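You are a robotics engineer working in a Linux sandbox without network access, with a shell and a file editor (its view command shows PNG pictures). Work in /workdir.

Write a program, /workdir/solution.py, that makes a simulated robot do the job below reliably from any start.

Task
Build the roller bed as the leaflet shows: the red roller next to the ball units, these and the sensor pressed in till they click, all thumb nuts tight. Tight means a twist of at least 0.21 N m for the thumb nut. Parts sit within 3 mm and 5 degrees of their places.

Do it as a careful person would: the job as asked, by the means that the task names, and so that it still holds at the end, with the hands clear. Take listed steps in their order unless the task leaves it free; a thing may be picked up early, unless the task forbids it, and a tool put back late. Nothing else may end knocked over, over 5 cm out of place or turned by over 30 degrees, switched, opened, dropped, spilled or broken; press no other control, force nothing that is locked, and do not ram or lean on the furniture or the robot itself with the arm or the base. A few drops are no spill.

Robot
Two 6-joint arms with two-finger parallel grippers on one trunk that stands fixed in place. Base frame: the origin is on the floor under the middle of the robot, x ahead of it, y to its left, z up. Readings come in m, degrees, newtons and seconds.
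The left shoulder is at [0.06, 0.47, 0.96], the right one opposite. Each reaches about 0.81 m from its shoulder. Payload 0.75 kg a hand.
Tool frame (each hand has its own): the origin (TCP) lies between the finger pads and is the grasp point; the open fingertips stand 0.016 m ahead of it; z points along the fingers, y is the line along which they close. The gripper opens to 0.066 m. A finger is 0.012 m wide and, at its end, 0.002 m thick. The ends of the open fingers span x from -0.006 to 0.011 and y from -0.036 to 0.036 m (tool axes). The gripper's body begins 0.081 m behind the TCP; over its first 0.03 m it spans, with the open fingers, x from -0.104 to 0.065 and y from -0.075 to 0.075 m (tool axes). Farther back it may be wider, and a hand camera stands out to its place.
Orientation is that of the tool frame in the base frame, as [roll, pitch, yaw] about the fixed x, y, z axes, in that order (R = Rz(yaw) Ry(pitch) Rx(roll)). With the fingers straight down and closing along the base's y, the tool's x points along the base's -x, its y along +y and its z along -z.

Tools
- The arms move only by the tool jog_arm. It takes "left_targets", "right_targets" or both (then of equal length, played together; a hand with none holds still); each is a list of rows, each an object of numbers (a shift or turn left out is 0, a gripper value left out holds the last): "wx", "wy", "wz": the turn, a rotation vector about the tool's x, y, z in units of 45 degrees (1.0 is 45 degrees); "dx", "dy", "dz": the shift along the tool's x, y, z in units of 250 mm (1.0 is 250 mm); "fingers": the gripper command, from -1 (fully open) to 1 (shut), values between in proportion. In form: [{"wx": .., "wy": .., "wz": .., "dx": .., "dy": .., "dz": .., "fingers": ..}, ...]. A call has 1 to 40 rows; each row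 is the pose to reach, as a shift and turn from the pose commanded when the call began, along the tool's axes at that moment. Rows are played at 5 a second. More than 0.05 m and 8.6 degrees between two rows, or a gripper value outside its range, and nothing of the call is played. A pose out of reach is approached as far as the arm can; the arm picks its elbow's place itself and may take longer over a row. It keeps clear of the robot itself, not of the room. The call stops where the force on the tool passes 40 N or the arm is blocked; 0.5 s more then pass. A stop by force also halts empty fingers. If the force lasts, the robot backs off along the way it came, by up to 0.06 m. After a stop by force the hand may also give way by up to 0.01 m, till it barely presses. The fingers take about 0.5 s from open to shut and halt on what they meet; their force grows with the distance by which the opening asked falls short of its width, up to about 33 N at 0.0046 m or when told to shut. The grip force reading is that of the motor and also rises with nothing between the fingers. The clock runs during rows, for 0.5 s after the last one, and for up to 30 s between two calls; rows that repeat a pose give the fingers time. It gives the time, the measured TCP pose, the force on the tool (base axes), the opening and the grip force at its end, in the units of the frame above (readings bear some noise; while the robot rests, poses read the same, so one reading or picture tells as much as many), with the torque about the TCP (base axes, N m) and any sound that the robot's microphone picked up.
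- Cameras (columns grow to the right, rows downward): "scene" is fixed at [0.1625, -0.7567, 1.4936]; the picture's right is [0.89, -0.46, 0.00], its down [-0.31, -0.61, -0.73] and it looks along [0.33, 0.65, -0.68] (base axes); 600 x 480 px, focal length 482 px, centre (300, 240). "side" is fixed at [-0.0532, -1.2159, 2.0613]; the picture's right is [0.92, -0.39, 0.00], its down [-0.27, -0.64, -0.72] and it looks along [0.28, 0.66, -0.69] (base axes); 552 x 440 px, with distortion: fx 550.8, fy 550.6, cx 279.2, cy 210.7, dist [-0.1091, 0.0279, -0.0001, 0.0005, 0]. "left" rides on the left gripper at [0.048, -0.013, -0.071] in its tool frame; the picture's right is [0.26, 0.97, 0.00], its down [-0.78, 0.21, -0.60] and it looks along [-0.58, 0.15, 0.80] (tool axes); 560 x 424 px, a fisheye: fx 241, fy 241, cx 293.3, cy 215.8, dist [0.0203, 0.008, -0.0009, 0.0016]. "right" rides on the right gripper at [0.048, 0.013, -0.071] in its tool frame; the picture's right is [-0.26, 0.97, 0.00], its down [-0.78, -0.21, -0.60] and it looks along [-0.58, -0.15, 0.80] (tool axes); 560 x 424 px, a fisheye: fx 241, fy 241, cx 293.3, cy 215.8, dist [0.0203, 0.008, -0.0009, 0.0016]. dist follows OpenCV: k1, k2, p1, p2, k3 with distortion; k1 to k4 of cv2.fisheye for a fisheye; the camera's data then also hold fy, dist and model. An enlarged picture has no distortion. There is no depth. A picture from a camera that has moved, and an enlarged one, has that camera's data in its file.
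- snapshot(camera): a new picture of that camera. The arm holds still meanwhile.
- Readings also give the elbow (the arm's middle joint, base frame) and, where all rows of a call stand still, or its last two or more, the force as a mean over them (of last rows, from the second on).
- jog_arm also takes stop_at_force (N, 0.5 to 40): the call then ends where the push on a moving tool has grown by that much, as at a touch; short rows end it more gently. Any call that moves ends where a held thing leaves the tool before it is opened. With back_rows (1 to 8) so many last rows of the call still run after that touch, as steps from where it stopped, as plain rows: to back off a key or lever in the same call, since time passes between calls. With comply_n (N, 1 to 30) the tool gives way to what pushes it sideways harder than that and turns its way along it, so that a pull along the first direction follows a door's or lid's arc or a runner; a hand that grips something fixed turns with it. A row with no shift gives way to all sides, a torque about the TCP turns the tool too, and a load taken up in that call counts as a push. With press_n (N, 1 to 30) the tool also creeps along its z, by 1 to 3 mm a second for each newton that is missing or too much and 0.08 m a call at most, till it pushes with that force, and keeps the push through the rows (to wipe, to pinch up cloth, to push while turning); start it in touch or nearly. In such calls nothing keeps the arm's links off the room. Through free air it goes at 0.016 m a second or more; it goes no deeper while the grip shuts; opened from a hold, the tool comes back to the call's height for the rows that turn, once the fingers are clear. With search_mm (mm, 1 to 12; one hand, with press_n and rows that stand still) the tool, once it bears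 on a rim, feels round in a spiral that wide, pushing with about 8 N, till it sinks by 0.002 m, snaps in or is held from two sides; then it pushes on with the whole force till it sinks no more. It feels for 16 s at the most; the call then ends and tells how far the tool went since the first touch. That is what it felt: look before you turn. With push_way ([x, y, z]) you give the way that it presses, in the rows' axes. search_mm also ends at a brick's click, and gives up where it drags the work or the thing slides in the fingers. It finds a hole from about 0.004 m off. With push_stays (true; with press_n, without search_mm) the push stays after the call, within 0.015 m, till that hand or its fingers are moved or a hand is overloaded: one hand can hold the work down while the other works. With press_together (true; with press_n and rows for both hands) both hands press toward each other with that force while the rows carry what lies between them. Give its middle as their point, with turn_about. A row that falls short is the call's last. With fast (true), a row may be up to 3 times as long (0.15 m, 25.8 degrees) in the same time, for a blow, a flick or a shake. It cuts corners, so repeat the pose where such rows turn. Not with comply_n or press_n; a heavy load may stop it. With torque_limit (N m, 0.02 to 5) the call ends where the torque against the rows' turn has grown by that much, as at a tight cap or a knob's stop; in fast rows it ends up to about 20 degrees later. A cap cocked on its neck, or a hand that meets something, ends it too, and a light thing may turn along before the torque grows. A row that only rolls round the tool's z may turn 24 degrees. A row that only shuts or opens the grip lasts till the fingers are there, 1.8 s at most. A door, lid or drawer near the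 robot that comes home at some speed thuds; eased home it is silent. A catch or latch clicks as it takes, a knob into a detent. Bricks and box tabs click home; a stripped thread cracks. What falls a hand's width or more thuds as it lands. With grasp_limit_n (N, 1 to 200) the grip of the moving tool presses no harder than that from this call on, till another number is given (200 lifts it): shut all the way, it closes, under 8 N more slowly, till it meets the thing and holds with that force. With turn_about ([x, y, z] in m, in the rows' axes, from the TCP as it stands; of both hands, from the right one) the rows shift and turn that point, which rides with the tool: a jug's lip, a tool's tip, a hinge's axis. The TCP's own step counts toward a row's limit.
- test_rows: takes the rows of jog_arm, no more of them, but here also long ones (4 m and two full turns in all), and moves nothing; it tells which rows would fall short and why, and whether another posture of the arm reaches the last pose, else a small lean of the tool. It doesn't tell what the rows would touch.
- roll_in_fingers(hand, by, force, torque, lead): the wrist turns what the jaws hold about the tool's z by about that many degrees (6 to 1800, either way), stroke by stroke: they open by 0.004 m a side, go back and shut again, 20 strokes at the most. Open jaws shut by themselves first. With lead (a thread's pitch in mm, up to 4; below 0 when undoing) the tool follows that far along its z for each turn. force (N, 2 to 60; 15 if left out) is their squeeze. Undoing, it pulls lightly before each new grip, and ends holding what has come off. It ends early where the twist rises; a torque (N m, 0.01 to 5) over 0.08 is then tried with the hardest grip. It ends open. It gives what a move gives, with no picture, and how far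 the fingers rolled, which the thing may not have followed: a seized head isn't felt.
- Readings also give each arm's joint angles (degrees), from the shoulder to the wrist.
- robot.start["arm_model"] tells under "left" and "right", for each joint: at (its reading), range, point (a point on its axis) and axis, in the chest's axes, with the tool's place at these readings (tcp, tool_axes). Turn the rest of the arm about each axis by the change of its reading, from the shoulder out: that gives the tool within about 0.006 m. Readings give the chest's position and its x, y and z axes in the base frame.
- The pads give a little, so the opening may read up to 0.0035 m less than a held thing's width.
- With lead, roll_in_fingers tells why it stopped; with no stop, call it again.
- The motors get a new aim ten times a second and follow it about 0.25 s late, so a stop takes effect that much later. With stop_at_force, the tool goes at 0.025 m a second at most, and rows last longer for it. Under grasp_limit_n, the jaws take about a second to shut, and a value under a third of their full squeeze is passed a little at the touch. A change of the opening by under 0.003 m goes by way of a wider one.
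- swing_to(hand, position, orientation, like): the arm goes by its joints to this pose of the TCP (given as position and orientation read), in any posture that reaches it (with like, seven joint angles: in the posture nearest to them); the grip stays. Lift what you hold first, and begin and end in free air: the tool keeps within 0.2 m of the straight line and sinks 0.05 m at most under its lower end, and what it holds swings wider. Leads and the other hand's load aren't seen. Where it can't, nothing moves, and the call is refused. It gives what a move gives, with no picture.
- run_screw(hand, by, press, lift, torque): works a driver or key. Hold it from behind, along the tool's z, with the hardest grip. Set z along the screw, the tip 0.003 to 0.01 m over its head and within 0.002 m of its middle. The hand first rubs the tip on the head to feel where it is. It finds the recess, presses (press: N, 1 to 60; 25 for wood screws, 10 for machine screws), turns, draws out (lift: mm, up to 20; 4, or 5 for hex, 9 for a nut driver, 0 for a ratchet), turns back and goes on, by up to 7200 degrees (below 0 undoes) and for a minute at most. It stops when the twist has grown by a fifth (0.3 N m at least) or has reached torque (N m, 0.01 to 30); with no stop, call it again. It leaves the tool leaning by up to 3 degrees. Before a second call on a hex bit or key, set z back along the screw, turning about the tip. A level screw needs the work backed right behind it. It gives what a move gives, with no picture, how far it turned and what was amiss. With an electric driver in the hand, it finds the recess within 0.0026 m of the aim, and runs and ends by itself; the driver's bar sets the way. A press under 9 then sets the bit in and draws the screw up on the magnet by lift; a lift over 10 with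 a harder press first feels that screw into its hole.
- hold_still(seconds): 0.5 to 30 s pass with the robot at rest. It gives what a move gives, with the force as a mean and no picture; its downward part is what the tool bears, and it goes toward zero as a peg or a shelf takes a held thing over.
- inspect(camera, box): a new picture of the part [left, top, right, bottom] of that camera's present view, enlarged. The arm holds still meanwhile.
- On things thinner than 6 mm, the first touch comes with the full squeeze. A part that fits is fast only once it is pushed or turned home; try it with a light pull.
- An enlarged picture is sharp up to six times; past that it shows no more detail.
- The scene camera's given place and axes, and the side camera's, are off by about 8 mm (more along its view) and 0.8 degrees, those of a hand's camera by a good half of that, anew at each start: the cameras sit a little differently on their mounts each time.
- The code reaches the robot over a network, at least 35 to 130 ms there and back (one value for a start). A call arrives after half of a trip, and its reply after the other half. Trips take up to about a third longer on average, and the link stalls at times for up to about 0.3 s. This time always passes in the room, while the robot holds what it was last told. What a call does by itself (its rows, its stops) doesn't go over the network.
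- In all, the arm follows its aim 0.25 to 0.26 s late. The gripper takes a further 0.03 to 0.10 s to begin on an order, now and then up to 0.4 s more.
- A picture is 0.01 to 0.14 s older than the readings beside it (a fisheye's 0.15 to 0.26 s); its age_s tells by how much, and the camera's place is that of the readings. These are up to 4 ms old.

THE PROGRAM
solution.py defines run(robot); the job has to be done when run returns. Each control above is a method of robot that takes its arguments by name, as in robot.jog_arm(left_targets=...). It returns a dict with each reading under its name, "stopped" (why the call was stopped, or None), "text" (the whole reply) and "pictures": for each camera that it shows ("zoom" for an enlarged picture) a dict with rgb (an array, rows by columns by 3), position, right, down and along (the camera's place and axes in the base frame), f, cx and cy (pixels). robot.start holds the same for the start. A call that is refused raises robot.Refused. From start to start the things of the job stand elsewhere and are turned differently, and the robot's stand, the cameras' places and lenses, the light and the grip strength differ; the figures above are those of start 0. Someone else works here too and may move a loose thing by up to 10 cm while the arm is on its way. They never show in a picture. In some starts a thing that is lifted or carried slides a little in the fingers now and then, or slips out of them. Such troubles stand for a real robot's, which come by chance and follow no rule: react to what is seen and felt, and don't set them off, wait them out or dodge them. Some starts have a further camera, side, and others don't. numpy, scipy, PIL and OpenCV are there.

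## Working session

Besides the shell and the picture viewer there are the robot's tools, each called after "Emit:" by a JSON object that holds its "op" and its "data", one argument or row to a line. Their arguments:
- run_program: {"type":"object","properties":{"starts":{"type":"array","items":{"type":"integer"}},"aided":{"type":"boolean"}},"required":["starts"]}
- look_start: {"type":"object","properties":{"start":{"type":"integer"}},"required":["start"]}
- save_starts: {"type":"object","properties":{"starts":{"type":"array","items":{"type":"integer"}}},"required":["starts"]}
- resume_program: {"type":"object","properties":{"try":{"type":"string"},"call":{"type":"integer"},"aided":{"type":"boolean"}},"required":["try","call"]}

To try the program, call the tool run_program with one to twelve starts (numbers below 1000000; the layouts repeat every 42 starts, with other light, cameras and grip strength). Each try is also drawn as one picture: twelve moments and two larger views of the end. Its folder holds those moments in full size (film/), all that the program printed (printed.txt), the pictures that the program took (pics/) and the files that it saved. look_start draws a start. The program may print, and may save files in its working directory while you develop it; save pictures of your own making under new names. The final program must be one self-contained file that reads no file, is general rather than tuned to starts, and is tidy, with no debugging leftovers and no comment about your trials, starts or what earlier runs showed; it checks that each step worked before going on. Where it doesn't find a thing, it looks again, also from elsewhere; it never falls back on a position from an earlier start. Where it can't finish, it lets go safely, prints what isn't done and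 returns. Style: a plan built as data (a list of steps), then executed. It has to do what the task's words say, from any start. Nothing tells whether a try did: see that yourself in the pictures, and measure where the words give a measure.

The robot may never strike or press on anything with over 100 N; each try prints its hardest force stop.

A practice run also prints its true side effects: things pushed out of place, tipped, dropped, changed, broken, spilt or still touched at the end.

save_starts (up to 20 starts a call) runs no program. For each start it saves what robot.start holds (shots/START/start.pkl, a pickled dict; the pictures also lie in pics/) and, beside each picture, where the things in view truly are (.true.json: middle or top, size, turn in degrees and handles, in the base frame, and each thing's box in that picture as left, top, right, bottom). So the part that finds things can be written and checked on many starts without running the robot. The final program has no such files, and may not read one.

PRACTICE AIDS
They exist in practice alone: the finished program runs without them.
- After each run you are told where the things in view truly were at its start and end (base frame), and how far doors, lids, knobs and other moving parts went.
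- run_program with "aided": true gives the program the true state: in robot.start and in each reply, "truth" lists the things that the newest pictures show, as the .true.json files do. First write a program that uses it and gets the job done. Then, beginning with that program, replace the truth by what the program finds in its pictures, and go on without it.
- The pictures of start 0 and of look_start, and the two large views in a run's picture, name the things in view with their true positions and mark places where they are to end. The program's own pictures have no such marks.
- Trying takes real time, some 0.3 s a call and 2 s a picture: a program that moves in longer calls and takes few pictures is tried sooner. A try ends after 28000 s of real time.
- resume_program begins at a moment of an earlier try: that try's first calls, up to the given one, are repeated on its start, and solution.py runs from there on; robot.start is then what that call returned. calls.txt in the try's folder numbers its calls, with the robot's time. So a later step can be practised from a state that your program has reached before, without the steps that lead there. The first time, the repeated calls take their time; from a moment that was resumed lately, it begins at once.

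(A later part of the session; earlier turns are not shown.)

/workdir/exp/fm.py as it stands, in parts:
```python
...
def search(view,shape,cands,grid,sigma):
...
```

Emit:
{"op": "run_program", "data": {
  "starts": [262,266,253,257,267,268,270,263],
  "aided": true
}}

```text
start 262: the program ran to its end; ended at 2862 s after 1764 calls; force stops 1, the hardest at 40 N; side effects: none; picture: runs/020_start262/film.png
truly, at the start (base frame, m): steel roller middle [0.572, 0.469, 0.756], turned -95.0 degrees; steel roller middle [0.526, 0.279, 0.761], turned -85.0 degrees; steel roller middle [0.534, 0.179, 0.761], turned -85.0 degrees; steel roller middle [0.538, 0.129, 0.761], turned -85.0 degrees; brake roller middle [0.53, 0.229, 0.761], turned -85.0 degrees; guide rail middle [0.381, -0.086, 0.747], turned -90.0 degrees; guide rail middle [0.429, -0.062, 0.747], turned -90.0 degrees; ball unit middle [0.607, -0.287, 0.752], turned -10.0 degrees; ball unit middle [0.643, -0.488, 0.76], turned -75.0 degrees; pallet sensor middle [0.628, -0.43, 0.758], turned -75.0 degrees; thumb nut middle [0.393, -0.304, 0.749], turned 171.0 degrees; thumb nut middle [0.589, -0.386, 0.764], turned 114.0 degrees; thumb nut middle [0.504, -0.467, 0.749], turned 179.0 degrees; thumb nut middle [0.405, -0.451, 0.749], turned 111.0 degrees; roller rest middle [0.53, 0.229, 0.745], turned -85.0 degrees
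truly, at the end (base frame, m): steel roller middle [0.575, 0.044, 0.778], turned -90.0 degrees; steel roller middle [0.576, -0.008, 0.778], turned -90.0 degrees; steel roller middle [0.574, -0.06, 0.778], turned -90.0 degrees; steel roller middle [0.575, -0.112, 0.778], turned -90.0 degrees; brake roller middle [0.576, -0.164, 0.778], turned -90.0 degrees; guide rail middle [0.647, -0.08, 0.792], turned -90.0 degrees; guide rail middle [0.503, -0.079, 0.792], turned -90.0 degrees; ball unit middle [0.611, -0.22, 0.779], turned 162.0 degrees; ball unit middle [0.539, -0.22, 0.779], turned -54.0 degrees; pallet sensor middle [0.575, -0.22, 0.777], turned -54.0 degrees; thumb nut middle [0.647, 0.07, 0.807], turned 93.0 degrees; thumb nut middle [0.647, -0.23, 0.807], turned 83.0 degrees; thumb nut middle [0.503, -0.23, 0.807], turned 160.0 degrees; thumb nut middle [0.503, 0.07, 0.807], turned -147.0 degrees; nut board middle [0.594, -0.439, 0.748], turned -75.0 degrees
put on the far guide rail: stopped in row 7 (left hand): the force on the tool passed its limit at 40 N (the readings are from after the stop); the commanded pose is now the measured one
The roller bed is built.

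start 266: the program ran to its end; ended at 2717 s after 1519 calls; force stops 0; side effects: none; picture: runs/020_start266/film.png
truly, at the start (base frame, m): steel roller middle [0.629, 0.521, 0.758], turned 33.0 degrees; steel roller middle [0.597, 0.428, 0.761], turned -117.0 degrees; steel roller middle [0.551, 0.339, 0.761], turned -117.0 degrees; steel roller middle [0.529, 0.294, 0.761], turned -117.0 degrees; brake roller middle [0.574, 0.383, 0.761], turned -117.0 degrees; guide rail middle [0.382, -0.042, 0.747], turned 88.0 degrees; guide rail middle [0.463, 0.023, 0.747], turned -93.0 degrees; ball unit middle [0.665, -0.273, 0.76], turned -102.0 degrees; ball unit middle [0.593, -0.466, 0.752], turned 96.0 degrees; pallet sensor middle [0.652, -0.331, 0.758], turned -102.0 degrees; thumb nut middle [0.39, -0.227, 0.749], turned -75.0 degrees; thumb nut middle [0.546, -0.269, 0.752], turned -81.0 degrees; thumb nut middle [0.391, -0.307, 0.749], turned 49.0 degrees; thumb nut middle [0.413, -0.426, 0.749], turned -106.0 degrees
truly, at the end (base frame, m): steel roller middle [0.575, 0.092, 0.778], turned 90.0 degrees; steel roller middle [0.576, 0.04, 0.778], turned -90.0 degrees; steel roller middle [0.575, -0.012, 0.778], turned -90.0 degrees; steel roller middle [0.575, 0.144, 0.778], turned -90.0 degrees; brake roller middle [0.575, -0.064, 0.778], turned -90.0 degrees; guide rail middle [0.647, 0.021, 0.792], turned 90.0 degrees; guide rail middle [0.503, 0.02, 0.792], turned -90.0 degrees; ball unit middle [0.611, -0.12, 0.779], turned -90.0 degrees; ball unit middle [0.539, -0.12, 0.779], turned 117.0 degrees; pallet sensor middle [0.575, -0.12, 0.777], turned -87.0 degrees; thumb nut middle [0.647, -0.13, 0.807], turned 154.0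 degrees; thumb nut middle [0.647, 0.17, 0.807], turned 135.0 degrees; thumb nut middle [0.503, 0.17, 0.807], turned 68.0 degrees; thumb nut middle [0.503, -0.13, 0.807], turned -114.0 degrees; roller rest middle [0.574, 0.383, 0.745], turned -117.0 degrees
press in the near ball unit: the ball unit is held up
lay in steel roller 1: the steel roller has been moved
The roller bed is built.

start 253: the program ran to its end; ended at 2462 s after 1391 calls; force stops 0; side effects: none; picture: runs/020_start253/film.png
truly, at the start (base frame, m): steel roller middle [0.625, 0.507, 0.756], turned -43.0 degrees; steel roller middle [0.613, 0.333, 0.761], turned -108.0 degrees; steel roller middle [0.582, 0.238, 0.761], turned -108.0 degrees; steel roller middle [0.566, 0.191, 0.761], turned -108.0 degrees; brake roller middle [0.597, 0.286, 0.761], turned -108.0 degrees; guide rail middle [0.374, 0.029, 0.747], turned -89.0 degrees; guide rail middle [0.449, 0.021, 0.747], turned -85.0 degrees; ball unit middle [0.735, -0.211, 0.755], turned 149.0 degrees; ball unit middle [0.538, -0.43, 0.76], turned -88.0 degrees; pallet sensor middle [0.708, -0.334, 0.753], turned 31.0 degrees; thumb nut middle [0.44, -0.25, 0.749], turned 16.0 degrees; thumb nut middle [0.41, -0.357, 0.754], turned 103.0 degrees; thumb nut middle [0.438, -0.396, 0.764], turned -174.0 degrees; thumb nut middle [0.472, -0.494, 0.749], turned 121.0 degrees; roller rest middle [0.597, 0.286, 0.745], turned -108.0 degrees; nut board middle [0.501, -0.371, 0.748], turned -88.0 degrees
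truly, at the end (base frame, m): steel roller middle [0.575, 0.094, 0.778], turned -90.0 degrees; steel roller middle [0.576, 0.042, 0.778], turned -90.0 degrees; steel roller middle [0.575, -0.01, 0.778], turned -90.0 degrees; steel roller middle [0.576, -0.062, 0.778], turned -90.0 degrees; brake roller middle [0.575, -0.114, 0.778], turned -90.0 degrees; guide rail middle [0.648, -0.031, 0.792], turned -90.0 degrees; guide rail middle [0.503, -0.03, 0.792], turned -90.0 degrees; ball unit middle [0.611, -0.17, 0.779], turned 104.0 degrees; ball unit middle [0.539, -0.17, 0.779], turned -73.0 degrees; pallet sensor middle [0.575, -0.17, 0.777], turned 46.0 degrees; thumb nut middle [0.647, 0.12, 0.807], turned 8.0 degrees; thumb nut middle [0.647, -0.18, 0.807], turned -145.0 degrees; thumb nut middle [0.503, 0.12, 0.807], turned -81.0 degrees; thumb nut middle [0.503, -0.18, 0.807], turned -162.0 degrees; nut board middle [0.501, -0.371, 0.748], turned -88.0 degrees
lay in the red roller: the steel roller has been moved
The roller bed is built.

start 257: the program ran to its end; ended at 1961 s after 1055 calls; force stops 0; side effects: none; picture: runs/020_start257/film.png
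truly, at the start (base frame, m): steel roller middle [0.506, 0.427, 0.756], turned -50.0 degrees; steel roller middle [0.327, 0.279, 0.761], turned -85.0 degrees; steel roller middle [0.336, 0.18, 0.761], turned -85.0 degrees; steel roller middle [0.34, 0.13, 0.761], turned -85.0 degrees; brake roller middle [0.332, 0.23, 0.761], turned -85.0 degrees; guide rail middle [0.284, -0.168, 0.747], turned -88.0 degrees; guide rail middle [0.353, -0.109, 0.747], turned -87.0 degrees; ball unit middle [0.57, -0.373, 0.755], turned -88.0 degrees; ball unit middle [0.607, -0.458, 0.755], turned -114.0 degrees; pallet sensor middle [0.524, -0.311, 0.753], turned -26.0 degrees; thumb nut middle [0.414, -0.275, 0.754], turned 1.0 degrees; thumb nut middle [0.4, -0.373, 0.764], turned -90.0 degrees; thumb nut middle [0.349, -0.394, 0.749], turned -89.0 degrees; thumb nut middle [0.329, -0.485, 0.749], turned 168.0 degrees; roller rest middle [0.332, 0.23, 0.745], turned -85.0 degrees; nut board middle [0.435, -0.4, 0.748], turned -90.0 degrees
truly, at the end (base frame, m): steel roller middle [0.476, 0.044, 0.778], turned -90.0 degrees; steel roller middle [0.474, -0.008, 0.778], turned 90.0 degrees; steel roller middle [0.475, -0.06, 0.778], turned 90.0 degrees; steel roller middle [0.475, -0.112, 0.778], turned -90.0 degrees; brake roller middle [0.475, -0.164, 0.778], turned -90.0 degrees; guide rail middle [0.547, -0.08, 0.792], turned -90.0 degrees; guide rail middle [0.404, -0.08, 0.792], turned -90.0 degrees; ball unit middle [0.511, -0.22, 0.779], turned -73.0 degrees; ball unit middle [0.439, -0.22, 0.779], turned -91.0 degrees; pallet sensor middle [0.475, -0.22, 0.777], turned -10.0 degrees; thumb nut middle [0.547, 0.07, 0.807], turned -165.0 degrees; thumb nut middle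 [0.547, -0.23, 0.807], turned -107.0 degrees; thumb nut middle [0.403, 0.07, 0.807], turned 169.0 degrees; thumb nut middle [0.403, -0.23, 0.807], turned 166.0 degrees; nut board middle [0.435, -0.4, 0.748], turned -90.0 degrees; roller rest middle [0.332, 0.23, 0.745], turned -85.0 degrees
The roller bed is built.

start 267: the program ran to its end; ended at 2034 s after 1062 calls; force stops 0; side effects: none; picture: runs/020_start267/film.png
truly, at the start (base frame, m): steel roller middle [0.359, 0.486, 0.761], turned -79.0 degrees; steel roller middle [0.368, 0.437, 0.761], turned -79.0 degrees; steel roller middle [0.636, 0.317, 0.756], turned -174.0 degrees; steel roller middle [0.397, 0.29, 0.761], turned -79.0 degrees; brake roller middle [0.378, 0.388, 0.761], turned -79.0 degrees; guide rail middle [0.283, -0.111, 0.747], turned 90.0 degrees; guide rail middle [0.338, 0.048, 0.747], turned -95.0 degrees; ball unit middle [0.58, -0.232, 0.755], turned -28.0 degrees; ball unit middle [0.535, -0.403, 0.755], turned -106.0 degrees; pallet sensor middle [0.589, -0.318, 0.753], turned -13.0 degrees; thumb nut middle [0.4, -0.169, 0.764], turned -90.0 degrees; thumb nut middle [0.4, -0.223, 0.764], turned -90.0 degrees; thumb nut middle [0.346, -0.306, 0.749], turned -11.0 degrees; thumb nut middle [0.396, -0.416, 0.749], turned -64.0 degrees; nut board middle [0.435, -0.25, 0.748], turned -90.0 degrees; roller rest middle [0.378, 0.388, 0.745], turned -79.0 degrees
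truly, at the end (base frame, m): steel roller middle [0.475, 0.194, 0.778], turned -90.0 degrees; steel roller middle [0.475, 0.142, 0.778], turned -90.0 degrees; steel roller middle [0.476, 0.09, 0.778], turned -90.0 degrees; steel roller middle [0.475, 0.038, 0.778], turned -90.0 degrees; brake roller middle [0.474, -0.014, 0.778], turned 90.0 degrees; guide rail middle [0.547, 0.07, 0.792], turned 90.0 degrees; guide rail middle [0.403, 0.07, 0.792], turned -90.0 degrees; ball unit middle [0.439, -0.07, 0.779], turned -83.0 degrees; ball unit middle [0.511, -0.07, 0.779], turned -90.0 degrees; pallet sensor middle [0.475, -0.07, 0.777], turned 17.0 degrees; thumb nut middle [0.547, 0.22, 0.807], turned -26.0 degrees; thumb nut middle [0.547, -0.08, 0.807], turned -46.0 degrees; thumb nut middle [0.403, 0.22, 0.807], turned 40.0 degrees; thumb nut middle [0.403, -0.08, 0.807], turned -55.0 degrees; roller rest middle [0.378, 0.39, 0.745], turned -79.0 degrees; nut board middle [0.435, -0.25, 0.748], turned -90.0 degrees
press in the far ball unit: the ball unit has left the fingers
press in the near ball unit: the ball unit is not where it was
The roller bed is built.

start 268: the program ran to its end; ended at 2008 s after 1083 calls; force stops 0; side effects: none; picture: runs/020_start268/film.png
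truly, at the start (base frame, m): steel roller middle [0.436, 0.541, 0.756], turned -71.0 degrees; steel roller middle [0.393, 0.381, 0.761], turned -88.0 degrees; steel roller middle [0.686, 0.275, 0.756], turned -41.0 degrees; steel roller middle [0.399, 0.231, 0.761], turned -88.0 degrees; brake roller middle [0.395, 0.331, 0.761], turned -88.0 degrees; guide rail middle [0.281, 0.028, 0.747], turned -93.0 degrees; guide rail middle [0.333, -0.001, 0.747], turned -90.0 degrees; ball unit middle [0.493, -0.224, 0.76], turned -69.0 degrees; ball unit middle [0.537, -0.336, 0.76], turned -69.0 degrees; pallet sensor middle [0.515, -0.28, 0.758], turned -69.0 degrees; thumb nut middle [0.457, -0.174, 0.749], turned -163.0 degrees; thumb nut middle [0.314, -0.234, 0.749], turned 125.0 degrees; thumb nut middle [0.286, -0.318, 0.749], turned 126.0 degrees; thumb nut middle [0.487, -0.423, 0.749], turned 135.0 degrees; roller rest middle [0.395, 0.331, 0.745], turned -88.0 degrees; nut board middle [0.483, -0.293, 0.748], turned -69.0 degrees
truly, at the end (base frame, m): steel roller middle [0.474, 0.144, 0.778], turned -90.0 degrees; steel roller middle [0.476, 0.092, 0.778], turned -90.0 degrees; steel roller middle [0.475, 0.04, 0.778], turned -90.0 degrees; steel roller middle [0.475, -0.012, 0.778], turned 90.0 degrees; brake roller middle [0.474, -0.064, 0.778], turned 90.0 degrees; guide rail middle [0.547, 0.021, 0.792], turned -90.0 degrees; guide rail middle [0.404, 0.02, 0.792], turned -90.0 degrees; ball unit middle [0.511, -0.12, 0.779], turned -78.0 degrees; ball unit middle [0.439, -0.12, 0.779], turned -61.0 degrees; pallet sensor middle [0.475, -0.12, 0.777], turned -54.0 degrees; thumb nut middle [0.547, 0.17, 0.807], turned 150.0 degrees; thumb nut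 middle [0.547, -0.13, 0.807], turned -52.0 degrees; thumb nut middle [0.403, 0.17, 0.807], turned -115.0 degrees; thumb nut middle [0.403, -0.13, 0.807], turned -149.0 degrees; roller rest middle [0.395, 0.331, 0.745], turned -88.0 degrees; nut board middle [0.483, -0.293, 0.748], turned -69.0 degrees
The roller bed is built.

start 270: the program ran to its end; ended at 2446 s after 1394 calls; force stops 0; side effects: none; picture: runs/020_start270/film.png
truly, at the start (base frame, m): steel roller middle [0.571, 0.549, 0.756], turned -110.0 degrees; steel roller middle [0.544, 0.422, 0.761], turned -90.0 degrees; steel roller middle [0.42, 0.345, 0.756], turned -167.0 degrees; steel roller middle [0.544, 0.272, 0.761], turned -90.0 degrees; brake roller middle [0.544, 0.372, 0.761], turned -90.0 degrees; guide rail middle [0.389, -0.17, 0.747], turned -90.0 degrees; guide rail middle [0.453, 0.017, 0.747], turned -94.0 degrees; ball unit middle [0.532, -0.173, 0.755], turned 36.0 degrees; ball unit middle [0.591, -0.374, 0.76], turned -96.0 degrees; pallet sensor middle [0.598, -0.314, 0.758], turned -96.0 degrees; thumb nut middle [0.491, -0.199, 0.749], turned -25.0 degrees; thumb nut middle [0.414, -0.324, 0.749], turned 140.0 degrees; thumb nut middle [0.484, -0.397, 0.764], turned -36.0 degrees; thumb nut middle [0.411, -0.412, 0.749], turned -18.0 degrees; nut board middle [0.563, -0.311, 0.748], turned -96.0 degrees; roller rest middle [0.544, 0.372, 0.745], turned -90.0 degrees
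truly, at the end (base frame, m): steel roller middle [0.576, 0.144, 0.778], turned -90.0 degrees; steel roller middle [0.576, 0.092, 0.778], turned 90.0 degrees; steel roller middle [0.575, 0.04, 0.778], turned 90.0 degrees; steel roller middle [0.575, -0.012, 0.778], turned -90.0 degrees; brake roller middle [0.575, -0.064, 0.778], turned 90.0 degrees; guide rail middle [0.647, 0.021, 0.792], turned -90.0 degrees; guide rail middle [0.503, 0.02, 0.792], turned -90.0 degrees; ball unit middle [0.611, -0.12, 0.779], turned -17.0 degrees; ball unit middle [0.539, -0.12, 0.779], turned -82.0 degrees; pallet sensor middle [0.575, -0.12, 0.777], turned -74.0 degrees; thumb nut middle [0.647, 0.17, 0.807], turned 75.0 degrees; thumb nut middle [0.647, -0.13, 0.807], turned 36.0 degrees; thumb nut middle [0.503, 0.17, 0.807], turned 8.0 degrees; thumb nut middle [0.503, -0.13, 0.807], turned -32.0 degrees; roller rest middle [0.544, 0.372, 0.745], turned -90.0 degrees; nut board middle [0.563, -0.311, 0.748], turned -96.0 degrees
lay in steel roller 3: stopped in row 35 (left hand): the held thing left the tool; the commanded pose is now the measured one
lay in steel roller 4: a pose is out of the left arm's reach
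tighten the far right thumb nut: the nut does not come tight
The roller bed is built.

start 263: the program ran to its end; ended at 1977 s after 1062 calls; force stops 0; side effects: none; picture: runs/020_start263/film.png
truly, at the start (base frame, m): steel roller middle [0.419, 0.478, 0.758], turned 52.0 degrees; steel roller middle [0.448, 0.375, 0.761], turned -90.0 degrees; steel roller middle [0.621, 0.339, 0.756], turned -53.0 degrees; steel roller middle [0.449, 0.225, 0.761], turned -90.0 degrees; brake roller middle [0.449, 0.325, 0.761], turned -90.0 degrees; guide rail middle [0.306, -0.167, 0.747], turned 83.0 degrees; guide rail middle [0.384, 0.017, 0.747], turned -95.0 degrees; ball unit middle [0.579, -0.208, 0.755], turned 36.0 degrees; ball unit middle [0.505, -0.334, 0.76], turned -81.0 degrees; pallet sensor middle [0.645, -0.375, 0.753], turned -43.0 degrees; thumb nut middle [0.382, -0.215, 0.764], turned 61.0 degrees; thumb nut middle [0.442, -0.222, 0.764], turned 5.0 degrees; thumb nut middle [0.459, -0.364, 0.764], turned -114.0 degrees; thumb nut middle [0.487, -0.439, 0.749], turned -43.0 degrees; nut board middle [0.461, -0.28, 0.748], turned -81.0 degrees; roller rest middle [0.449, 0.325, 0.745], turned -90.0 degrees
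truly, at the end (base frame, m): steel roller middle [0.525, 0.144, 0.778], turned 90.0 degrees; steel roller middle [0.525, 0.092, 0.778], turned -90.0 degrees; steel roller middle [0.526, 0.04, 0.778], turned -90.0 degrees; steel roller middle [0.525, -0.012, 0.778], turned 90.0 degrees; brake roller middle [0.525, -0.064, 0.778], turned 90.0 degrees; guide rail middle [0.597, 0.021, 0.792], turned 90.0 degrees; guide rail middle [0.453, 0.021, 0.792], turned -90.0 degrees; ball unit middle [0.561, -0.12, 0.779], turned 28.0 degrees; ball unit middle [0.489, -0.12, 0.779], turned -74.0 degrees; pallet sensor middle [0.525, -0.12, 0.777], turned -14.0 degrees; thumb nut middle [0.597, -0.13, 0.807], turned -54.0 degrees; thumb nut middle [0.597, 0.17, 0.807], turned 18.0 degrees; thumb nut middle [0.453, 0.17, 0.807], turned -67.0 degrees; thumb nut middle [0.453, -0.13, 0.807], turned -47.0 degrees; roller rest middle [0.449, 0.325, 0.745], turned -90.0 degrees; nut board middle [0.461, -0.28, 0.748], turned -81.0 degrees
The roller bed is built.
```

```bash
cd /workdir; cp -r src tmp/src_020; ./lg 020 262 | grep -n -E "STEP|TROUBLE|STOPPED" | cut -c1-120; ./lg 020 262 "sight" | sed -n '/put on the far guide/,/put on the near guide/p' | cut -c1-190 | sed 's/3.141592653589793/pi/'
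```

```text
1:[0 0 1] STEP find the frame
40:[40 84 6] STEP find the leaflet
43:[42 91 7] STEP find the parts
61:[79 147 49] STEP press in the sensor
76:[106 220 53] STEP press in the far ball unit
91:[138 275 59] STEP press in the near ball unit
104:[163 322 64] STEP lay in the red roller
127:[208 404 70] STEP lay in steel roller 1
159:[270 513 78] STEP lay in steel roller 2
189:[317 607 88] STEP lay in steel roller 3
207:[353 673 92] STEP lay in steel roller 4
222:[387 726 94] STEP put on the far guide rail
262:[452 845 98] STOPPED jog_arm stopped in row 7 (left hand): the force on the tool passed its limit at 40 N (the readi
263:[452 845 98] TROUBLE stopped in row 7 (left hand): the force on the tool passed its limit at 40 N (the readings are 
275:[485 949 176] STEP put on the far guide rail
289:[507 996 177] STEP put on the near guide rail
313:[550 1060 180] STEP tighten the far left thumb nut
631:[1216 1895 199] STOPPED jog_arm stopped in row 3 (left hand): the torque grew by the amount asked; the commanded pos
635:[1223 1905 199] STOPPED jog_arm stopped in row 9 (left hand): the torque grew by the amount asked; the commanded pos
645:[1249 1942 200] STOPPED jog_arm stopped in row 3 (left hand): the torque grew by the amount asked; the commanded pos
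651:[1257 1950 200] STEP tighten the far right thumb nut
723:[1411 2229 205] STOPPED jog_arm stopped in row 6 (right hand): the torque grew by the amount asked; the commanded po
727:[1421 2243 205] STOPPED jog_arm stopped in row 7 (right hand): the torque grew by the amount asked; the commanded po
731:[1429 2253 205] STOPPED jog_arm stopped in row 5 (right hand): the torque grew by the amount asked; the commanded po
737:[1437 2263 205] STEP tighten the near left thumb nut
809:[1570 2512 211] STOPPED jog_arm stopped in row 3 (left hand): the torque grew by the amount asked; the commanded pos
816:[1583 2533 211] STOPPED jog_arm stopped in row 9 (left hand): the torque grew by the amount asked; the commanded pos
823:[1596 2552 211] STOPPED jog_arm stopped in row 10 (left hand): the torque grew by the amount asked; the commanded po
829:[1604 2561 212] STEP tighten the near right thumb nut
874:[1721 2799 218] STOPPED jog_arm stopped in row 21 (right hand): the torque grew by the amount asked; the commanded p
887:[1743 2832 218] STOPPED jog_arm stopped in row 3 (right hand): the torque grew by the amount asked; the commanded po
894:[1755 2847 218] STOPPED jog_arm stopped in row 3 (right hand): the torque grew by the amount asked; the commanded po
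[387 726 94] STEP put on the far guide rail
[390 735 94] study guide rail 1.00 1.00 1.00 [0.62 -1.02 0.08] [-0.01 -0 1]
[391 735 94] rail grip left (155, 25, 50, 0, 0, 0) 17.2
[391 735 94] rail grip right (155, 8, 35, 0, pi, 0) 3.8
[391 735 96] rail grip left (155, 25, 50, 0, 0, 0) 17.2
[391 735 96] rail grip right (155, 8, 35, 0, pi, 0) 3.8
[391 735 96] rail grip left (155, 8, 35, 0, pi, 0) 4.3
[391 735 96] rail grip right (125, 0, 5, 0, 0, 0) 1.4
[394 746 96] close left guide rail 0.98 n 96 [0.3 -0.89 0.08 -0.3 -0.29 0.13]
[395 746 96] close right guide rail 0.99 n 94 [0.03 0.23 -0.22 -0.24 0.09 -0.07]
[398 752 96] at grip [0.1 0.11 -0.49] [-0.14 -0.22 0.5]
[399 754 96] shut [20.400000000000002, 19.3]
[402 757 96] in hand left guide rail 0.96 n 84 [6.57 -1.37 -0.41 -0.07 0.22 3.02]
[403 757 97] in hand right guide rail 0.94 n 90 [-0.6 -0.56 0.29 -0.06 0.04 0.45]
[411 780 97] study guide rail 1.00 1.00 1.00 [-0.95 -0.07 -0.65] [-0.01 0 1]
[412 780 97] rail grip left (155, 25, 50, 0, pi, 0) 9.5
[412 780 97] rail grip right (155, 8, 30, 0, pi, 0) 2.9
[412 780 97] rail grip left (155, 25, 50, 0, pi, 0) 9.5
[412 780 97] rail grip right (155, 8, 30, 0, pi, 0) 2.9
[415 792 97] close left guide rail 0.99 n 154 [-0.23 0 -1.28 0.25 1.2 0]
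[416 792 97] close right guide rail 0.99 n 118 [0.87 0.04 -0.36 -0.31 -0.36 -0.1]
[421 800 97] at grip [0.55 -0.11 -0.75] [-0.53 0.56 0.35]
[422 802 97] shut [23.5, 20.400000000000002]
[425 805 98] in hand left guide rail 0.97 n 158 [5.34 -1.83 3.43 -0.46 1.06 2.31]
[426 805 98] in hand right guide rail 0.95 n 75 [3.73 -0.8 -0.6 -0.76 -0.08 -1.08]
[431 811 98] in hand left guide rail 0.99 n 176 [-7.16 -0.42 -2.14 0.74 -0.62 -2.75]
[433 811 98] in hand right guide rail 0.98 n 76 [0.38 -0.07 -0.59 -0.15 -0.09 -0.15]
[439 820 98] hover [0.08 -0.41 0.15] [0.24 0.24 1.2] ['[-7 74 80] y-90 t1']
[440 822 98] lowered [-4.85 -0.67 -27.71] [-2.57 -0.67 -27.69] [-4.8 2.6 3.6] [4.7 0 8]
[441 824 98] pushed [-4.93 0.08 -27.87] [0.03 0.08 -16.16] [3.9 -0.6 6] [9.1 1.9 2]
[444 826 98] in hand left guide rail 0.99 n 189 [0.08 -0.29 -4.78 1.78 -0.32 -0.05]
[445 827 98] hover [0.31 -0.22 0.71] ['[-6 74 73] y-90 t3']
[447 837 98] rubbed [1.99 -0.9 -16.74] [0.04 0.08 -16.15] [0.7 0.8 -1.1] [9.1 1.9 2]
[448 838 98] lowered [0.08 -0.99 -17.83] [-0.69 0.94 -16.54] [1.5 1.1 0.4] [13.3 2.5 -1.9]
[451 843 98] hover [-0.12 -1.09 0.04] [-0.49 1.32 -0.53] ['[-6 74 68] y-90 t0']
[452 845 98] STOPPED jog_arm stopped in row 7 (left hand): the force on the tool passed its limit at 40 N (the readings are from after the stop); the commanded pose is now the measured one
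[452 845 98] TROUBLE stopped in row 7 (left hand): the force on the tool passed its limit at 40 N (the readings are from after the stop); the commanded pose is now the measured one
[470 907 174] stock guide rail 0.46 [645.11 -103.82 792] 1.0
[473 940 175] seated? red roller 0.72 [-0.09 1.2 -0.91] 0.2
[476 942 175] seated? steel roller 0.77 [0.49 0.17 0.39] 0.2
[479 944 175] seated? steel roller 0.81 [0.2 -1.79 -0.11] 1.0
[482 947 175] seated? steel roller 0.74 [-0.28 0.05 0.4] 0.8
[485 949 176] seated? steel roller 0.64 [0.13 0.64 -0.88] 0.3
[485 949 176] STEP put on the far guide rail
[487 952 176] study guide rail 0.95 1.00 0.98 [-0.41 16.62 1.36] [0 0.01 1]
[488 952 177] rail grip left (155, 25, 50, 0, pi, 0) 10.5
[488 952 177] rail grip right (155, 8, 30, 0, pi, 0) 3.3
[488 952 177] rail grip left (155, 25, 50, 0, pi, 0) 10.5
[488 952 177] rail grip right (155, 8, 30, 0, pi, 0) 3.3
[491 965 177] close left guide rail 0.87 n 104 [-0.08 0.64 0.29 0.84 -0.36 0.73]
[492 965 177] close right guide rail 0.93 n 82 [0.87 -0.56 0.31 -0.16 -0.08 0.24]
[499 976 177] at grip [0.78 0.08 -0.07] [-1.28 0.2 -0.15]
[500 978 177] shut [23.5, 20.7]
[501 979 177] down [0.01 -0.57 -0.14] [-0.11 0.41 -0.73] [0.2 1.9 -0.2] [-3.8 -1.7 0.8]
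[507 996 177] seated? guide rail 0.98 [0.99 0.47 -0.1] 0.4
[507 996 177] STEP put on the near guide rail
```

```bash
cd /workdir; ls runs/020_start262 | head; grep -n -E "^ *(44[6-9]|45[0-6])[ :.]" runs/020_start262/calls.txt | cut -c1-400; ./rng 020 262 550 600 "sight|close" | cut -c1-170;  ./rng 020 262 1195 1257 "sight|close" | cut -c1-170
```

```text
calls.txt
film
film.png
log.txt
pics
printed.txt
solution.py
v
446:446 828.8 s jog_arm
447:447 836.8 s jog_arm
448:448 838.4 s jog_arm
449:449 839.8 s jog_arm
450:450 841.4 s jog_arm
451:451 842.7 s jog_arm
452:452 844.6 s jog_arm
453:453 846.0 s jog_arm
454:454 847.6 s jog_arm
455:455 849.8 s jog_arm
456:456 850.6 s swing_to
[550 1060 180] seated? guide rail 0.96 [-0.64 0.26 0.2] 0.2
[550 1060 180] STEP tighten the far left thumb nut
[552 1064 180] study thumb nut 0.99 0.93 1.00 [0.81 0.95 0.06] [-0.01 0.01 1]
[553 1064 187] leg thumb nut right 0 cost 0.4+0.5 then 4.9 [-81.94 -186.38 0.25] [0 0 1]
[562 1085 187] at grip [0.38 -0.42 -0.31]
[563 1086 187] shut [26.599999999999998]
[566 1090 187] in hand right thumb nut 0.93 n 82 [-0.44 -0.29 0.09 -0.27 0.62 44.93]
[568 1094 187] in hand right thumb nut 0.90 n 82 [-0.03 -0.05 -0.02 -0 0.01 0.05]
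[569 1096 187] set down [-0.63 -1 -1.88] [-4.9 -8.7 0.6]
[574 1111 188] study thumb nut 1.00 0.93 1.00 [1 -0.41 -2.79] [-0.01 -0 1]
[575 1111 189] leg thumb nut left 40 cost 1.3+1.1 then 0.0 [-150 72 65] [0 0 1]
[579 1119 189] at grip [-0.11 -0.14 0.39]
[580 1121 189] shut [26.9]
[583 1124 189] in hand left thumb nut 0.71 n 109 [0.19 0.52 0.82 0.3 -0.19 -0.01]
[583 1124 189] wider 0.71 [0.2 0.54 0.82 0.36 -0.2 0] 
[587 1132 189] in hand left thumb nut 0.70 n 105 [0.05 -0.05 -0.42 -0.11 0.2 33.35]
[587 1132 190] wider 0.70 [0.42 -0.21 -0.59 -0.16 -0.17 -11.74] 
[590 1137 190] hover [0.32 0.02 -0.7] ['[-157 71 84] y138 t0']
[591 1139 190] lowered [0.11 -0.92 0.1] [1.5 -1.4 -1.5]
[592 1140 190] down [-0.31 -0.71 -0.34] [3.6 -3 0.8]
[594 1144 190] strokes left 9.9 slant 40 (315.0, 337.5)
[1196 1871 199] stroke 23 of 22 0.15 False [0.59 -0.05 -0.72] [-6.34 2.48 0.42] [0.12 -0.13 0.03] 26.9 29.3
[1198 1872 199] nut -0.5 [-0.78 -0.15 -0.06] ['[-157 71 68] y163 t0']
[1203 1879 199] stroke 23 of 22 0.15 False [-0.6 1.38 -3.35] [-13.14 6.61 3.96] [0.16 -0.25 0.05] 26.6 29.6
[1205 1880 199] nut -1.3 [-0.39 0.11 -0.15] ['[-157 71 68] y141 t0']
[1210 1889 199] stroke 22 of 22 0.15 False [0.07 0.69 2.72] [-7.84 3 -0.17] [-0.04 -0.18 0.09] 26.3 28.8
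[1212 1890 199] nut -0.1 [-0.69 -0.3 -0.04] ['[-157 71 67] y119 t0']
[1216 1895 199] STOPPED jog_arm stopped in row 3 (left hand): the torque grew by the amount asked; the commanded pose is now the measured one
[1216 1895 199] stroke 9 of 22 0.15 True [0.69 -0.07 -1.68] [-11.1 7.8 0] [-0.23 -0.06 -0.21] 26.3 29.4
[1219 1897 199] nut 5.1 [-0.84 0.24 -0.48] ['[-157 71 67] y106 t0']
[1223 1905 199] STOPPED jog_arm stopped in row 9 (left hand): the torque grew by the amount asked; the commanded pose is now the measured one
[1223 1905 199] stroke 20 of 22 0.33 True [0.95 0.19 1.11] [-10 6.1 0] [-0.31 -0.12 -0.18] 26.3 28.6
[1226 1907 199] nut -9.1 [-0.35 0.22 -0.35] ['[-157 71 67] y95 t0']
[1233 1920 199] stroke 21 of 22 0.33 False [0.48 0.02 0.42] [-13.21 6.99 2.73] [-0.11 0.05 0.17] 26.3 29.2
[1235 1921 200] nut -20.3 [-0.64 0.05 -0.28] ['[-157 71 67] y94 t0']
[1240 1931 200] stroke 21 of 22 0.33 False [0.76 -0.15 1.75] [-14.5 7.57 1.51] [-0.11 0 0.21] 26.3 29.3
[1242 1932 200] nut -20.5 [-0.79 -0.23 -0.12] ['[-157 71 67] y93 t0']
[1249 1942 200] STOPPED jog_arm stopped in row 3 (left hand): the torque grew by the amount asked; the commanded pose is now the measured one
[1249 1942 200] stroke 1 of 22 0.25 True [1.24 -0.14 0.82] [-9 8.2 0] [-0.18 -0.1 -0.18] 26.9 29.2
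[1252 1944 200] nut -1.5 [-1.13 -0.24 -0.1] ['[-157 71 67] y93 t0']
[1257 1950 200] seated? thumb nut 0.91 [-0.21 0.66 -0.57] 0.6
[1257 1950 200] STEP tighten the far right thumb nut
```

```bash
cd /workdir; cat exp/nutturns.py; python3 exp/nutturns.py 020 | cut -c1-200
```

```text
import re,sys,glob
run=sys.argv[1]
for d in sorted(glob.glob(f'runs/{run}_start*')):
    L=open(d+'/log.txt').read().split('\n')
    y=None;tot=0;out=[];hist=[]
    def flush():
        if hist: print(d[5:],'total %.0f'%tot,'final yaw',y,' '.join(hist[-7:]))
    for l in L:
        if 'STEP' in l: flush();hist=[];tot=0;y=None
        m=re.search(r"y(-?\d+) t",l)
        if 'hover' in l and m: y=int(m.group(1))
        s=re.search(r'stroke (-?\d+) of (\d+) ([\d.]+) (True|False)',l)
        if s: last=s
        if '] nut' in l and m:
            n=int(m.group(1));t=int(last.group(1))
            if y is None: y=n+t
            dd=(y-n-t+180)%360-180+t
            tot+=dd;y=n;hist.append('%d/%d%s'%(dd,t,'*'+last.group(3) if last.group(4)=='True' else ''))
    flush()
020_start253 total 2199 final yaw 8 68/67 4/2*0.15 1/22 1/22 0/2*0.25 1/22 0/2*0.25
020_start253 total 2186 final yaw -145 68/68 69/68 53/56*0.15 8/21*0.33 1/22 2/22 0/1*0.25
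020_start253 total 2204 final yaw -81 203/203 203/203 202/202 166/172*0.15 15/21 0/11*0.33 5/18*0.33
020_start253 total 2202 final yaw -162 202/202 200/202 166/165*0.15 5/18*0.33 4/21 3/21 2/1*0.25
020_start257 total 2184 final yaw -165 113/113 113/113 113/113 115/113 21/21*0.15 1/12*0.33 2/14*0.33
020_start257 total 2185 final yaw -107 202/202 201/202 200/202 204/202 153/153*0.15 7/10*0.33 4/4*0.33
020_start257 total 2184 final yaw 169 201/203 198/203 204/202 203/202 163/176*0.15 5/5*0.33 2/4*0.33
020_start257 total 2196 final yaw 166 202/203 198/202 205/202 203/202 162/164*0.15 12/13*0.33 0/6*0.33
020_start262 total 2205 final yaw 93 22/23 22/22 13/9*0.15 11/20*0.33 1/21 1/21 0/1*0.25
020_start262 total 2204 final yaw 83 114/113 112/113 112/113 114/113 36/35*0.15 11/11*0.33 0/9*0.33
020_start262 total 2187 final yaw -147 113/113 114/113 18/17*0.15 14/20 0/18*0.33 1/21 1/20*0.33
020_start262 total 2202 final yaw 160 159/157*0.15 15/20 2/20 0/20 0/2*0.25 1/21 0/1*0.25
020_start263 total 2202 final yaw 18 114/113 112/113 112/113 39/37*0.15 7/14*0.33 5/21 1/20*0.33
020_start263 total 2192 final yaw -54 114/113 114/113 112/113 21/27*0.15 11/21 0/9*0.33 0/9*0.33
020_start263 total 2182 final yaw -67 203/202 203/202 200/202 201/202 163/162*0.15 0/6*0.33 1/9*0.33
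020_start263 total 2199 final yaw -47 201/202 203/202 205/202 202/202 167/176*0.15 5/5*0.33 1/4*0.33
020_start266 total 2183 final yaw 135 67/68 67/67 8/27*0.15 4/18*0.33 4/21 1/21 0/22*0.25
020_start266 total 2201 final yaw 154 68/69 66/68 18/16*0.15 2/2*0.33 2/22 1/21 0/4*0.25
020_start266 total 2183 final yaw 68 203/203 156/161*0.15 6/20 1/21 1/21 0/2*0.25 0/4*0.25
020_start266 total 2199 final yaw -114 201/202 203/202 203/202 161/164*0.15 11/21 5/9*0.33 1/10*0.33
020_start267 total 2201 final yaw -26 205/203 202/202 201/203 169/172*0.15 7/21 2/3*0.33 3/6*0.33
020_start267 total 2191 final yaw -46 112/112 113/113 112/113 113/112 46/67*0.15 0/6*0.33 2/11*0.33
020_start267 total 2202 final yaw 40 203/203 170/168*0.15 7/18*0.33 2/20 1/20 1/20 0/2*0.25
020_start267 total 2192 final yaw -55 201/202 203/202 204/203 201/202 163/166*0.15 3/4*0.33 3/3*0.33
020_start268 total 2198 final yaw 150 203/203 167/178*0.15 14/21 0/17*0.33 1/21 1/21 0/19*0.25
020_start268 total 2194 final yaw -52 116/113 115/113 112/112 109/113 38/37*0.15 10/16*0.33 1/17*0.33
020_start268 total 2193 final yaw -115 201/203 162/166*0.15 5/22 1/22 0/2*0.25 2/22 0/1*0.25
020_start268 total 2197 final yaw -149 198/202 171/168*0.15 3/20*0.33 1/21 1/21 1/21 0/2*0.25
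020_start270 total 2198 final yaw 75 67/68 69/68 68/66*0.15 5/21 1/21 0/1*0.25 0/1*0.25
020_start270 total 2190 final yaw 38 0/2*0.25 1/22 1/22 1/22 1/23 2/22 1/22
020_start270 total 19 final yaw 36 19/19*0.15 0/5*0.33 0/3*0.33
020_start270 total 2182 final yaw 8 204/202 203/203 149/150*0.15 8/21 2/21 1/2*0.25 0/2*0.25
020_start270 total 2200 final yaw -32 203/202 203/203 201/202 203/202 167/165*0.15 7/19*0.33 1/19*0.33
```

```bash
cd /workdir; ./lg 020 270 "sight|close|STOPPED" | sed -n '/tighten the far right/,/tighten the near left/p' | grep -E "stroke|TROUBLE|STEP|\] nut" | tail -42 | cut -c1-170
```

```text
[954 1676 178] stroke 68 of 68 0.15 False [-0.64 0.22 1] [-7.8 -7.22 2.36] [0.3 -0.03 0.16] 26.6 32.2
[956 1677 178] nut 0.7 [-0.02 0.13 0.93] ['[147 69 68] y24 t0']
[961 1687 178] stroke 68 of 68 0.15 False [-0.36 0.29 -0.12] [-11.81 -9.78 4.42] [0.28 0.02 0.08] 26.2 33.4
[963 1688 178] nut 1.3 [0.23 0.38 0.55] ['[147 69 68] y-46 t0']
[968 1698 178] stroke 68 of 68 0.15 False [-0.85 -0.03 -0.8] [-8.07 -7.69 2.21] [0.32 -0.07 0.1] 26.6 32.5
[970 1699 178] nut 0.4 [0.05 0.13 0.51] ['[147 69 68] y-114 t0']
[975 1708 178] stroke 68 of 68 0.15 False [0.22 0.11 0.97] [-9.09 -7.7 2.06] [0.35 -0.02 0.13] 26.6 32.7
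[977 1710 178] nut 3.7 [0.06 0.59 0.27] ['[147 69 68] y175 t0']
[982 1719 178] stroke 68 of 68 0.15 False [-1.18 0.34 -1.02] [-8.86 -7.62 3.04] [0.29 0.03 0.1] 26.2 33.1
[984 1720 178] nut 1.2 [0.16 0.54 0.06] ['[147 69 68] y106 t0']
[987 1728 178] stroke 64 of 68 0.15 True [-0.66 -0.15 1.39] [4.1 6 2.8] [-0.25 0.01 -0.44] 26.2 33.0
[990 1730 178] nut -5.9 [0.03 0.67 -0.07] ['[147 69 67] y48 t0']
[997 1743 178] stroke 22 of 22 0.33 False [0.55 0.22 -0.17] [-9.54 -8.33 1.92] [0.01 -0.08 0.24] 26.2 33.2
[999 1744 178] nut -20.1 [0.19 0.54 -0.1] ['[147 69 67] y46 t0']
[1006 1756 178] stroke 22 of 22 0.33 False [-0.9 -0.03 -1.89] [-9.14 -8.1 2.78] [0.19 -0.06 0.27] 26.2 32.9
[1008 1757 179] nut -21.0 [0.22 0.64 0.01] ['[147 69 67] y46 t0']
[1012 1765 179] stroke 22 of 22 0.25 False [0.72 -0.06 0.73] [-11.2 -9.24 1.81] [0.12 -0.15 0.26] 26.2 33.1
[1014 1766 179] nut -20.9 [0.12 0.47 0.02] ['[147 69 67] y45 t0']
[1019 1773 179] stroke 2 of 22 0.25 True [0.81 0.41 1.26] [2.9 2.5 2.3] [-0.16 0.11 -0.11] 26.6 32.9
[1022 1775 179] nut -1.5 [0.37 0.33 -0.31] ['[147 69 67] y45 t0']
[1025 1782 179] stroke 22 of 22 0.25 False [0.75 -0.23 0.84] [-10.3 -8.9 1.95] [0.16 -0.05 0.23] 26.2 32.8
[1027 1784 179] nut -20.9 [0.26 0.61 0.02] ['[147 69 67] y44 t0']
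[1032 1792 179] stroke 22 of 22 0.25 False [0.09 0.24 -0.07] [-8.94 -8.33 0.92] [0.03 -0.15 0.25] 26.2 32.9
[1034 1793 179] nut -21.4 [0.41 0.8 -0.03] ['[147 69 67] y43 t0']
[1038 1801 179] stroke 22 of 22 0.25 False [0.34 -0.22 -0.31] [-6.87 -5.57 0.82] [0.25 0.09 0.27] 26.2 33.4
[1040 1802 179] nut -21.7 [0.07 0.54 -0.09] ['[147 69 67] y42 t0']
[1044 1810 179] stroke 23 of 22 0.25 False [0.12 0.15 0.42] [-10.44 -9.15 1.53] [0.31 0 0.22] 26.2 32.6
[1046 1812 179] nut -21.8 [0.06 0.54 0.08] ['[147 69 67] y41 t0']
[1049 1818 179] stroke 22 of 22 0.25 False [-0.17 0.21 -0.05] [-8.89 -7.55 1.35] [0.24 0.01 0.17] 26.6 33.1
[1051 1820 179] nut -20.3 [0.11 0.39 -0.08] ['[147 69 67] y39 t0']
[1054 1826 179] stroke 22 of 22 0.25 False [0.45 0.08 -0.34] [-9.69 -8.95 1.26] [0.23 -0.05 0.31] 26.6 32.8
[1056 1827 179] nut -20.5 [0.12 0.6 -0.05] ['[147 69 67] y38 t0']
[1056 1827 179] TROUBLE the nut does not come tight
[1058 1831 179] STEP tighten the far right thumb nut
[1058 1831 179] strokes right 4.2 slant 40 (0.0, 67.5)
[1067 1843 180] stroke 19 of 68 0.15 True [0.66 -0.26 2.06] [-1.9 0.4 0.5] [0.23 -0.16 -0.09] 26.2 33.0
[1070 1845 180] nut -17.6 [-0.16 -0.03 -0.09] ['[147 69 67] y36 t0']
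[1075 1852 180] stroke 5 of 22 0.33 True [-0.21 0.2 -0.39] [4.4 3.5 2.7] [-0.21 0.21 -0.11] 26.2 33.0
[1078 1854 180] nut -4.7 [0.25 0.51 -0.31] ['[147 69 67] y36 t0']
[1083 1861 180] stroke 3 of 22 0.33 True [0.36 0.12 0.77] [4.3 3.9 3] [-0.25 0.16 -0.28] 26.2 33.0
[1086 1863 180] nut -3.0 [0.54 0.4 -0.18] ['[147 69 67] y36 t0']
[1091 1869 180] STEP tighten the near left thumb nut
```

```bash
cd /workdir; cat > exp/nuttq.py <<'EOF'
import re,sys,glob,numpy as np
for d in sorted(glob.glob(f'runs/{sys.argv[1]}_start*')):
    H=[];head=''
    def flush():
        if H:
            free=[h[3] for h in H if h[1]=='0.15' and not h[2]][-4:]
            k=next(i for i,h in enumerate(H+[(0,0,1)]) if h[2] or h[1]!='0.15')
            f=np.mean(free) if free else 0
            print(d[14:],head,'g%.0f free %.2f |'%(H[-1][4],f),' '.join('%d*%s'%(h[0],h[1][1:]) if h[2] else '%.2f'%(h[3]-f) for h in H[k:]))
    for l in open(d+'/log.txt'):
        if 'STEP' in l: flush();H=[]
        m=re.search(r'strokes (\w+) \S+ slant (\S+)',l)
        if m: head=m.group(1)[0]+m.group(2)
        s=re.search(r'stroke (-?\d+) of (\d+) ([\d.]+) (True|False).*\[(.*?)\] (\S+) (\S+)',l)
        if s: H.append((int(s.group(1)),s.group(3),s.group(4)=='True',float(s.group(5).split()[2]),float(s.group(7))))
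    flush()
EOF
python3 exp/nuttq.py 020; python3 exp/nuttq.py 018
```

```text
253 l40 g33 free 0.15 | 2*.15 0.11 0.11 2*.25 0.16 2*.25
253 r30 g33 free 0.11 | 56*.15 21*.33 0.15 0.18 1*.25
253 l0 g33 free 0.04 | 172*.15 0.24 11*.33 18*.33
253 r5 g33 free 0.09 | 165*.15 18*.33 0.19 0.16 1*.25
257 l30 g33 free 0.06 | 21*.15 12*.33 14*.33
257 r0 g33 free 0.05 | 153*.15 10*.33 4*.33
257 l5 g33 free 0.03 | 176*.15 5*.33 4*.33
257 r-5 g33 free -0.00 | 164*.15 13*.33 6*.33
262 l40 g29 free 0.06 | 9*.15 20*.33 0.11 0.15 1*.25
262 r30 g29 free 0.13 | 35*.15 11*.33 9*.33
262 l15 g29 free 0.08 | 17*.15 0.33 18*.33 0.24 20*.33
262 r0 g28 free 0.04 | 157*.15 0.39 0.26 0.23 2*.25 0.20 1*.25
263 l30 g33 free 0.10 | 37*.15 14*.33 0.21 20*.33
263 r35 g33 free 0.12 | 27*.15 0.21 9*.33 9*.33
263 l-5 g33 free 0.11 | 162*.15 6*.33 9*.33
263 r5 g32 free 0.08 | 176*.15 5*.33 4*.33
266 l30 g21 free 0.11 | 27*.15 18*.33 0.11 0.11 22*.25
266 r40 g22 free 0.04 | 16*.15 2*.33 0.13 0.18 4*.25
266 l0 g21 free 0.02 | 161*.15 0.30 0.31 0.24 2*.25 4*.25
266 r0 g21 free 0.04 | 164*.15 0.17 9*.33 10*.33
267 l0 g26 free 0.02 | 172*.15 0.14 3*.33 6*.33
267 r25 g26 free 0.11 | 67*.15 6*.33 11*.33
267 l0 g26 free 0.05 | 168*.15 18*.33 0.30 0.29 0.25 2*.25
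267 r-5 g26 free 0.02 | 166*.15 4*.33 3*.33
268 l0 g22 free 0.04 | 178*.15 0.21 17*.33 0.22 0.25 19*.25
268 r15 g22 free 0.04 | 37*.15 16*.33 17*.33
268 l-5 g22 free 0.09 | 166*.15 0.09 0.13 2*.25 0.05 1*.25
268 r5 g22 free 0.08 | 168*.15 20*.33 0.23 0.19 0.13 2*.25
270 l35 g33 free 0.08 | 66*.15 0.14 0.15 1*.25 1*.25
270 r40 g33 free 0.10 | 64*.15 0.14 0.17 0.16 2*.25 0.13 0.15 0.17 0.12 0.07 0.21
270 r40 g33 free 0.00 | 19*.15 5*.33 3*.33
270 l0 g33 free 0.03 | 150*.15 0.21 0.22 2*.25 2*.25
270 r0 g33 free 0.01 | 165*.15 19*.33 19*.33
169 l40 g33 free 0.16 | 2*.15 14*.33 14*.33
169 r30 g33 free 0.11 | 54*.15 0.15 0.10 0.27 2*.25 1*.25
169 l0 g33 free 0.03 | 166*.15 0.30 11*.33 14*.33
169 r0 g33 free 0.04 | 145*.15 11*.33 4*.33
171 l0 g33 free 0.04 | 167*.15 15*.33 18*.33
171 r30 g33 free 0.07 | 22*.15 0.17 0.14 1*.25 1*.25
171 l-5 g33 free 0.07 | 150*.15 0.23 2*.33 5*.33
171 r0 g33 free 0.05 | 163*.15 0.10 5*.33 4*.33
180 l0 g31 free 0.06 | 153*.15 15*.33 15*.33
180 r15 g31 free 0.08 | 17*.15 20*.33 0.20 0.21 2*.25
180 l-5 g31 free 0.02 | 169*.15 9*.33 2*.33
180 r0 g31 free 0.08 | 173*.15 11*.33 15*.33
182 l30 g30 free 0.10 | 14*.15 1*.33 2*.33
182 r40 g30 free 0.10 | 62*.15 0.14 0.17 2*.25 1*.25
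182 l0 g30 free -0.00 | 158*.15 0.31 0.22 1*.25 3*.25
182 r0 g30 free 0.04 | 163*.15 6*.33 6*.33
```

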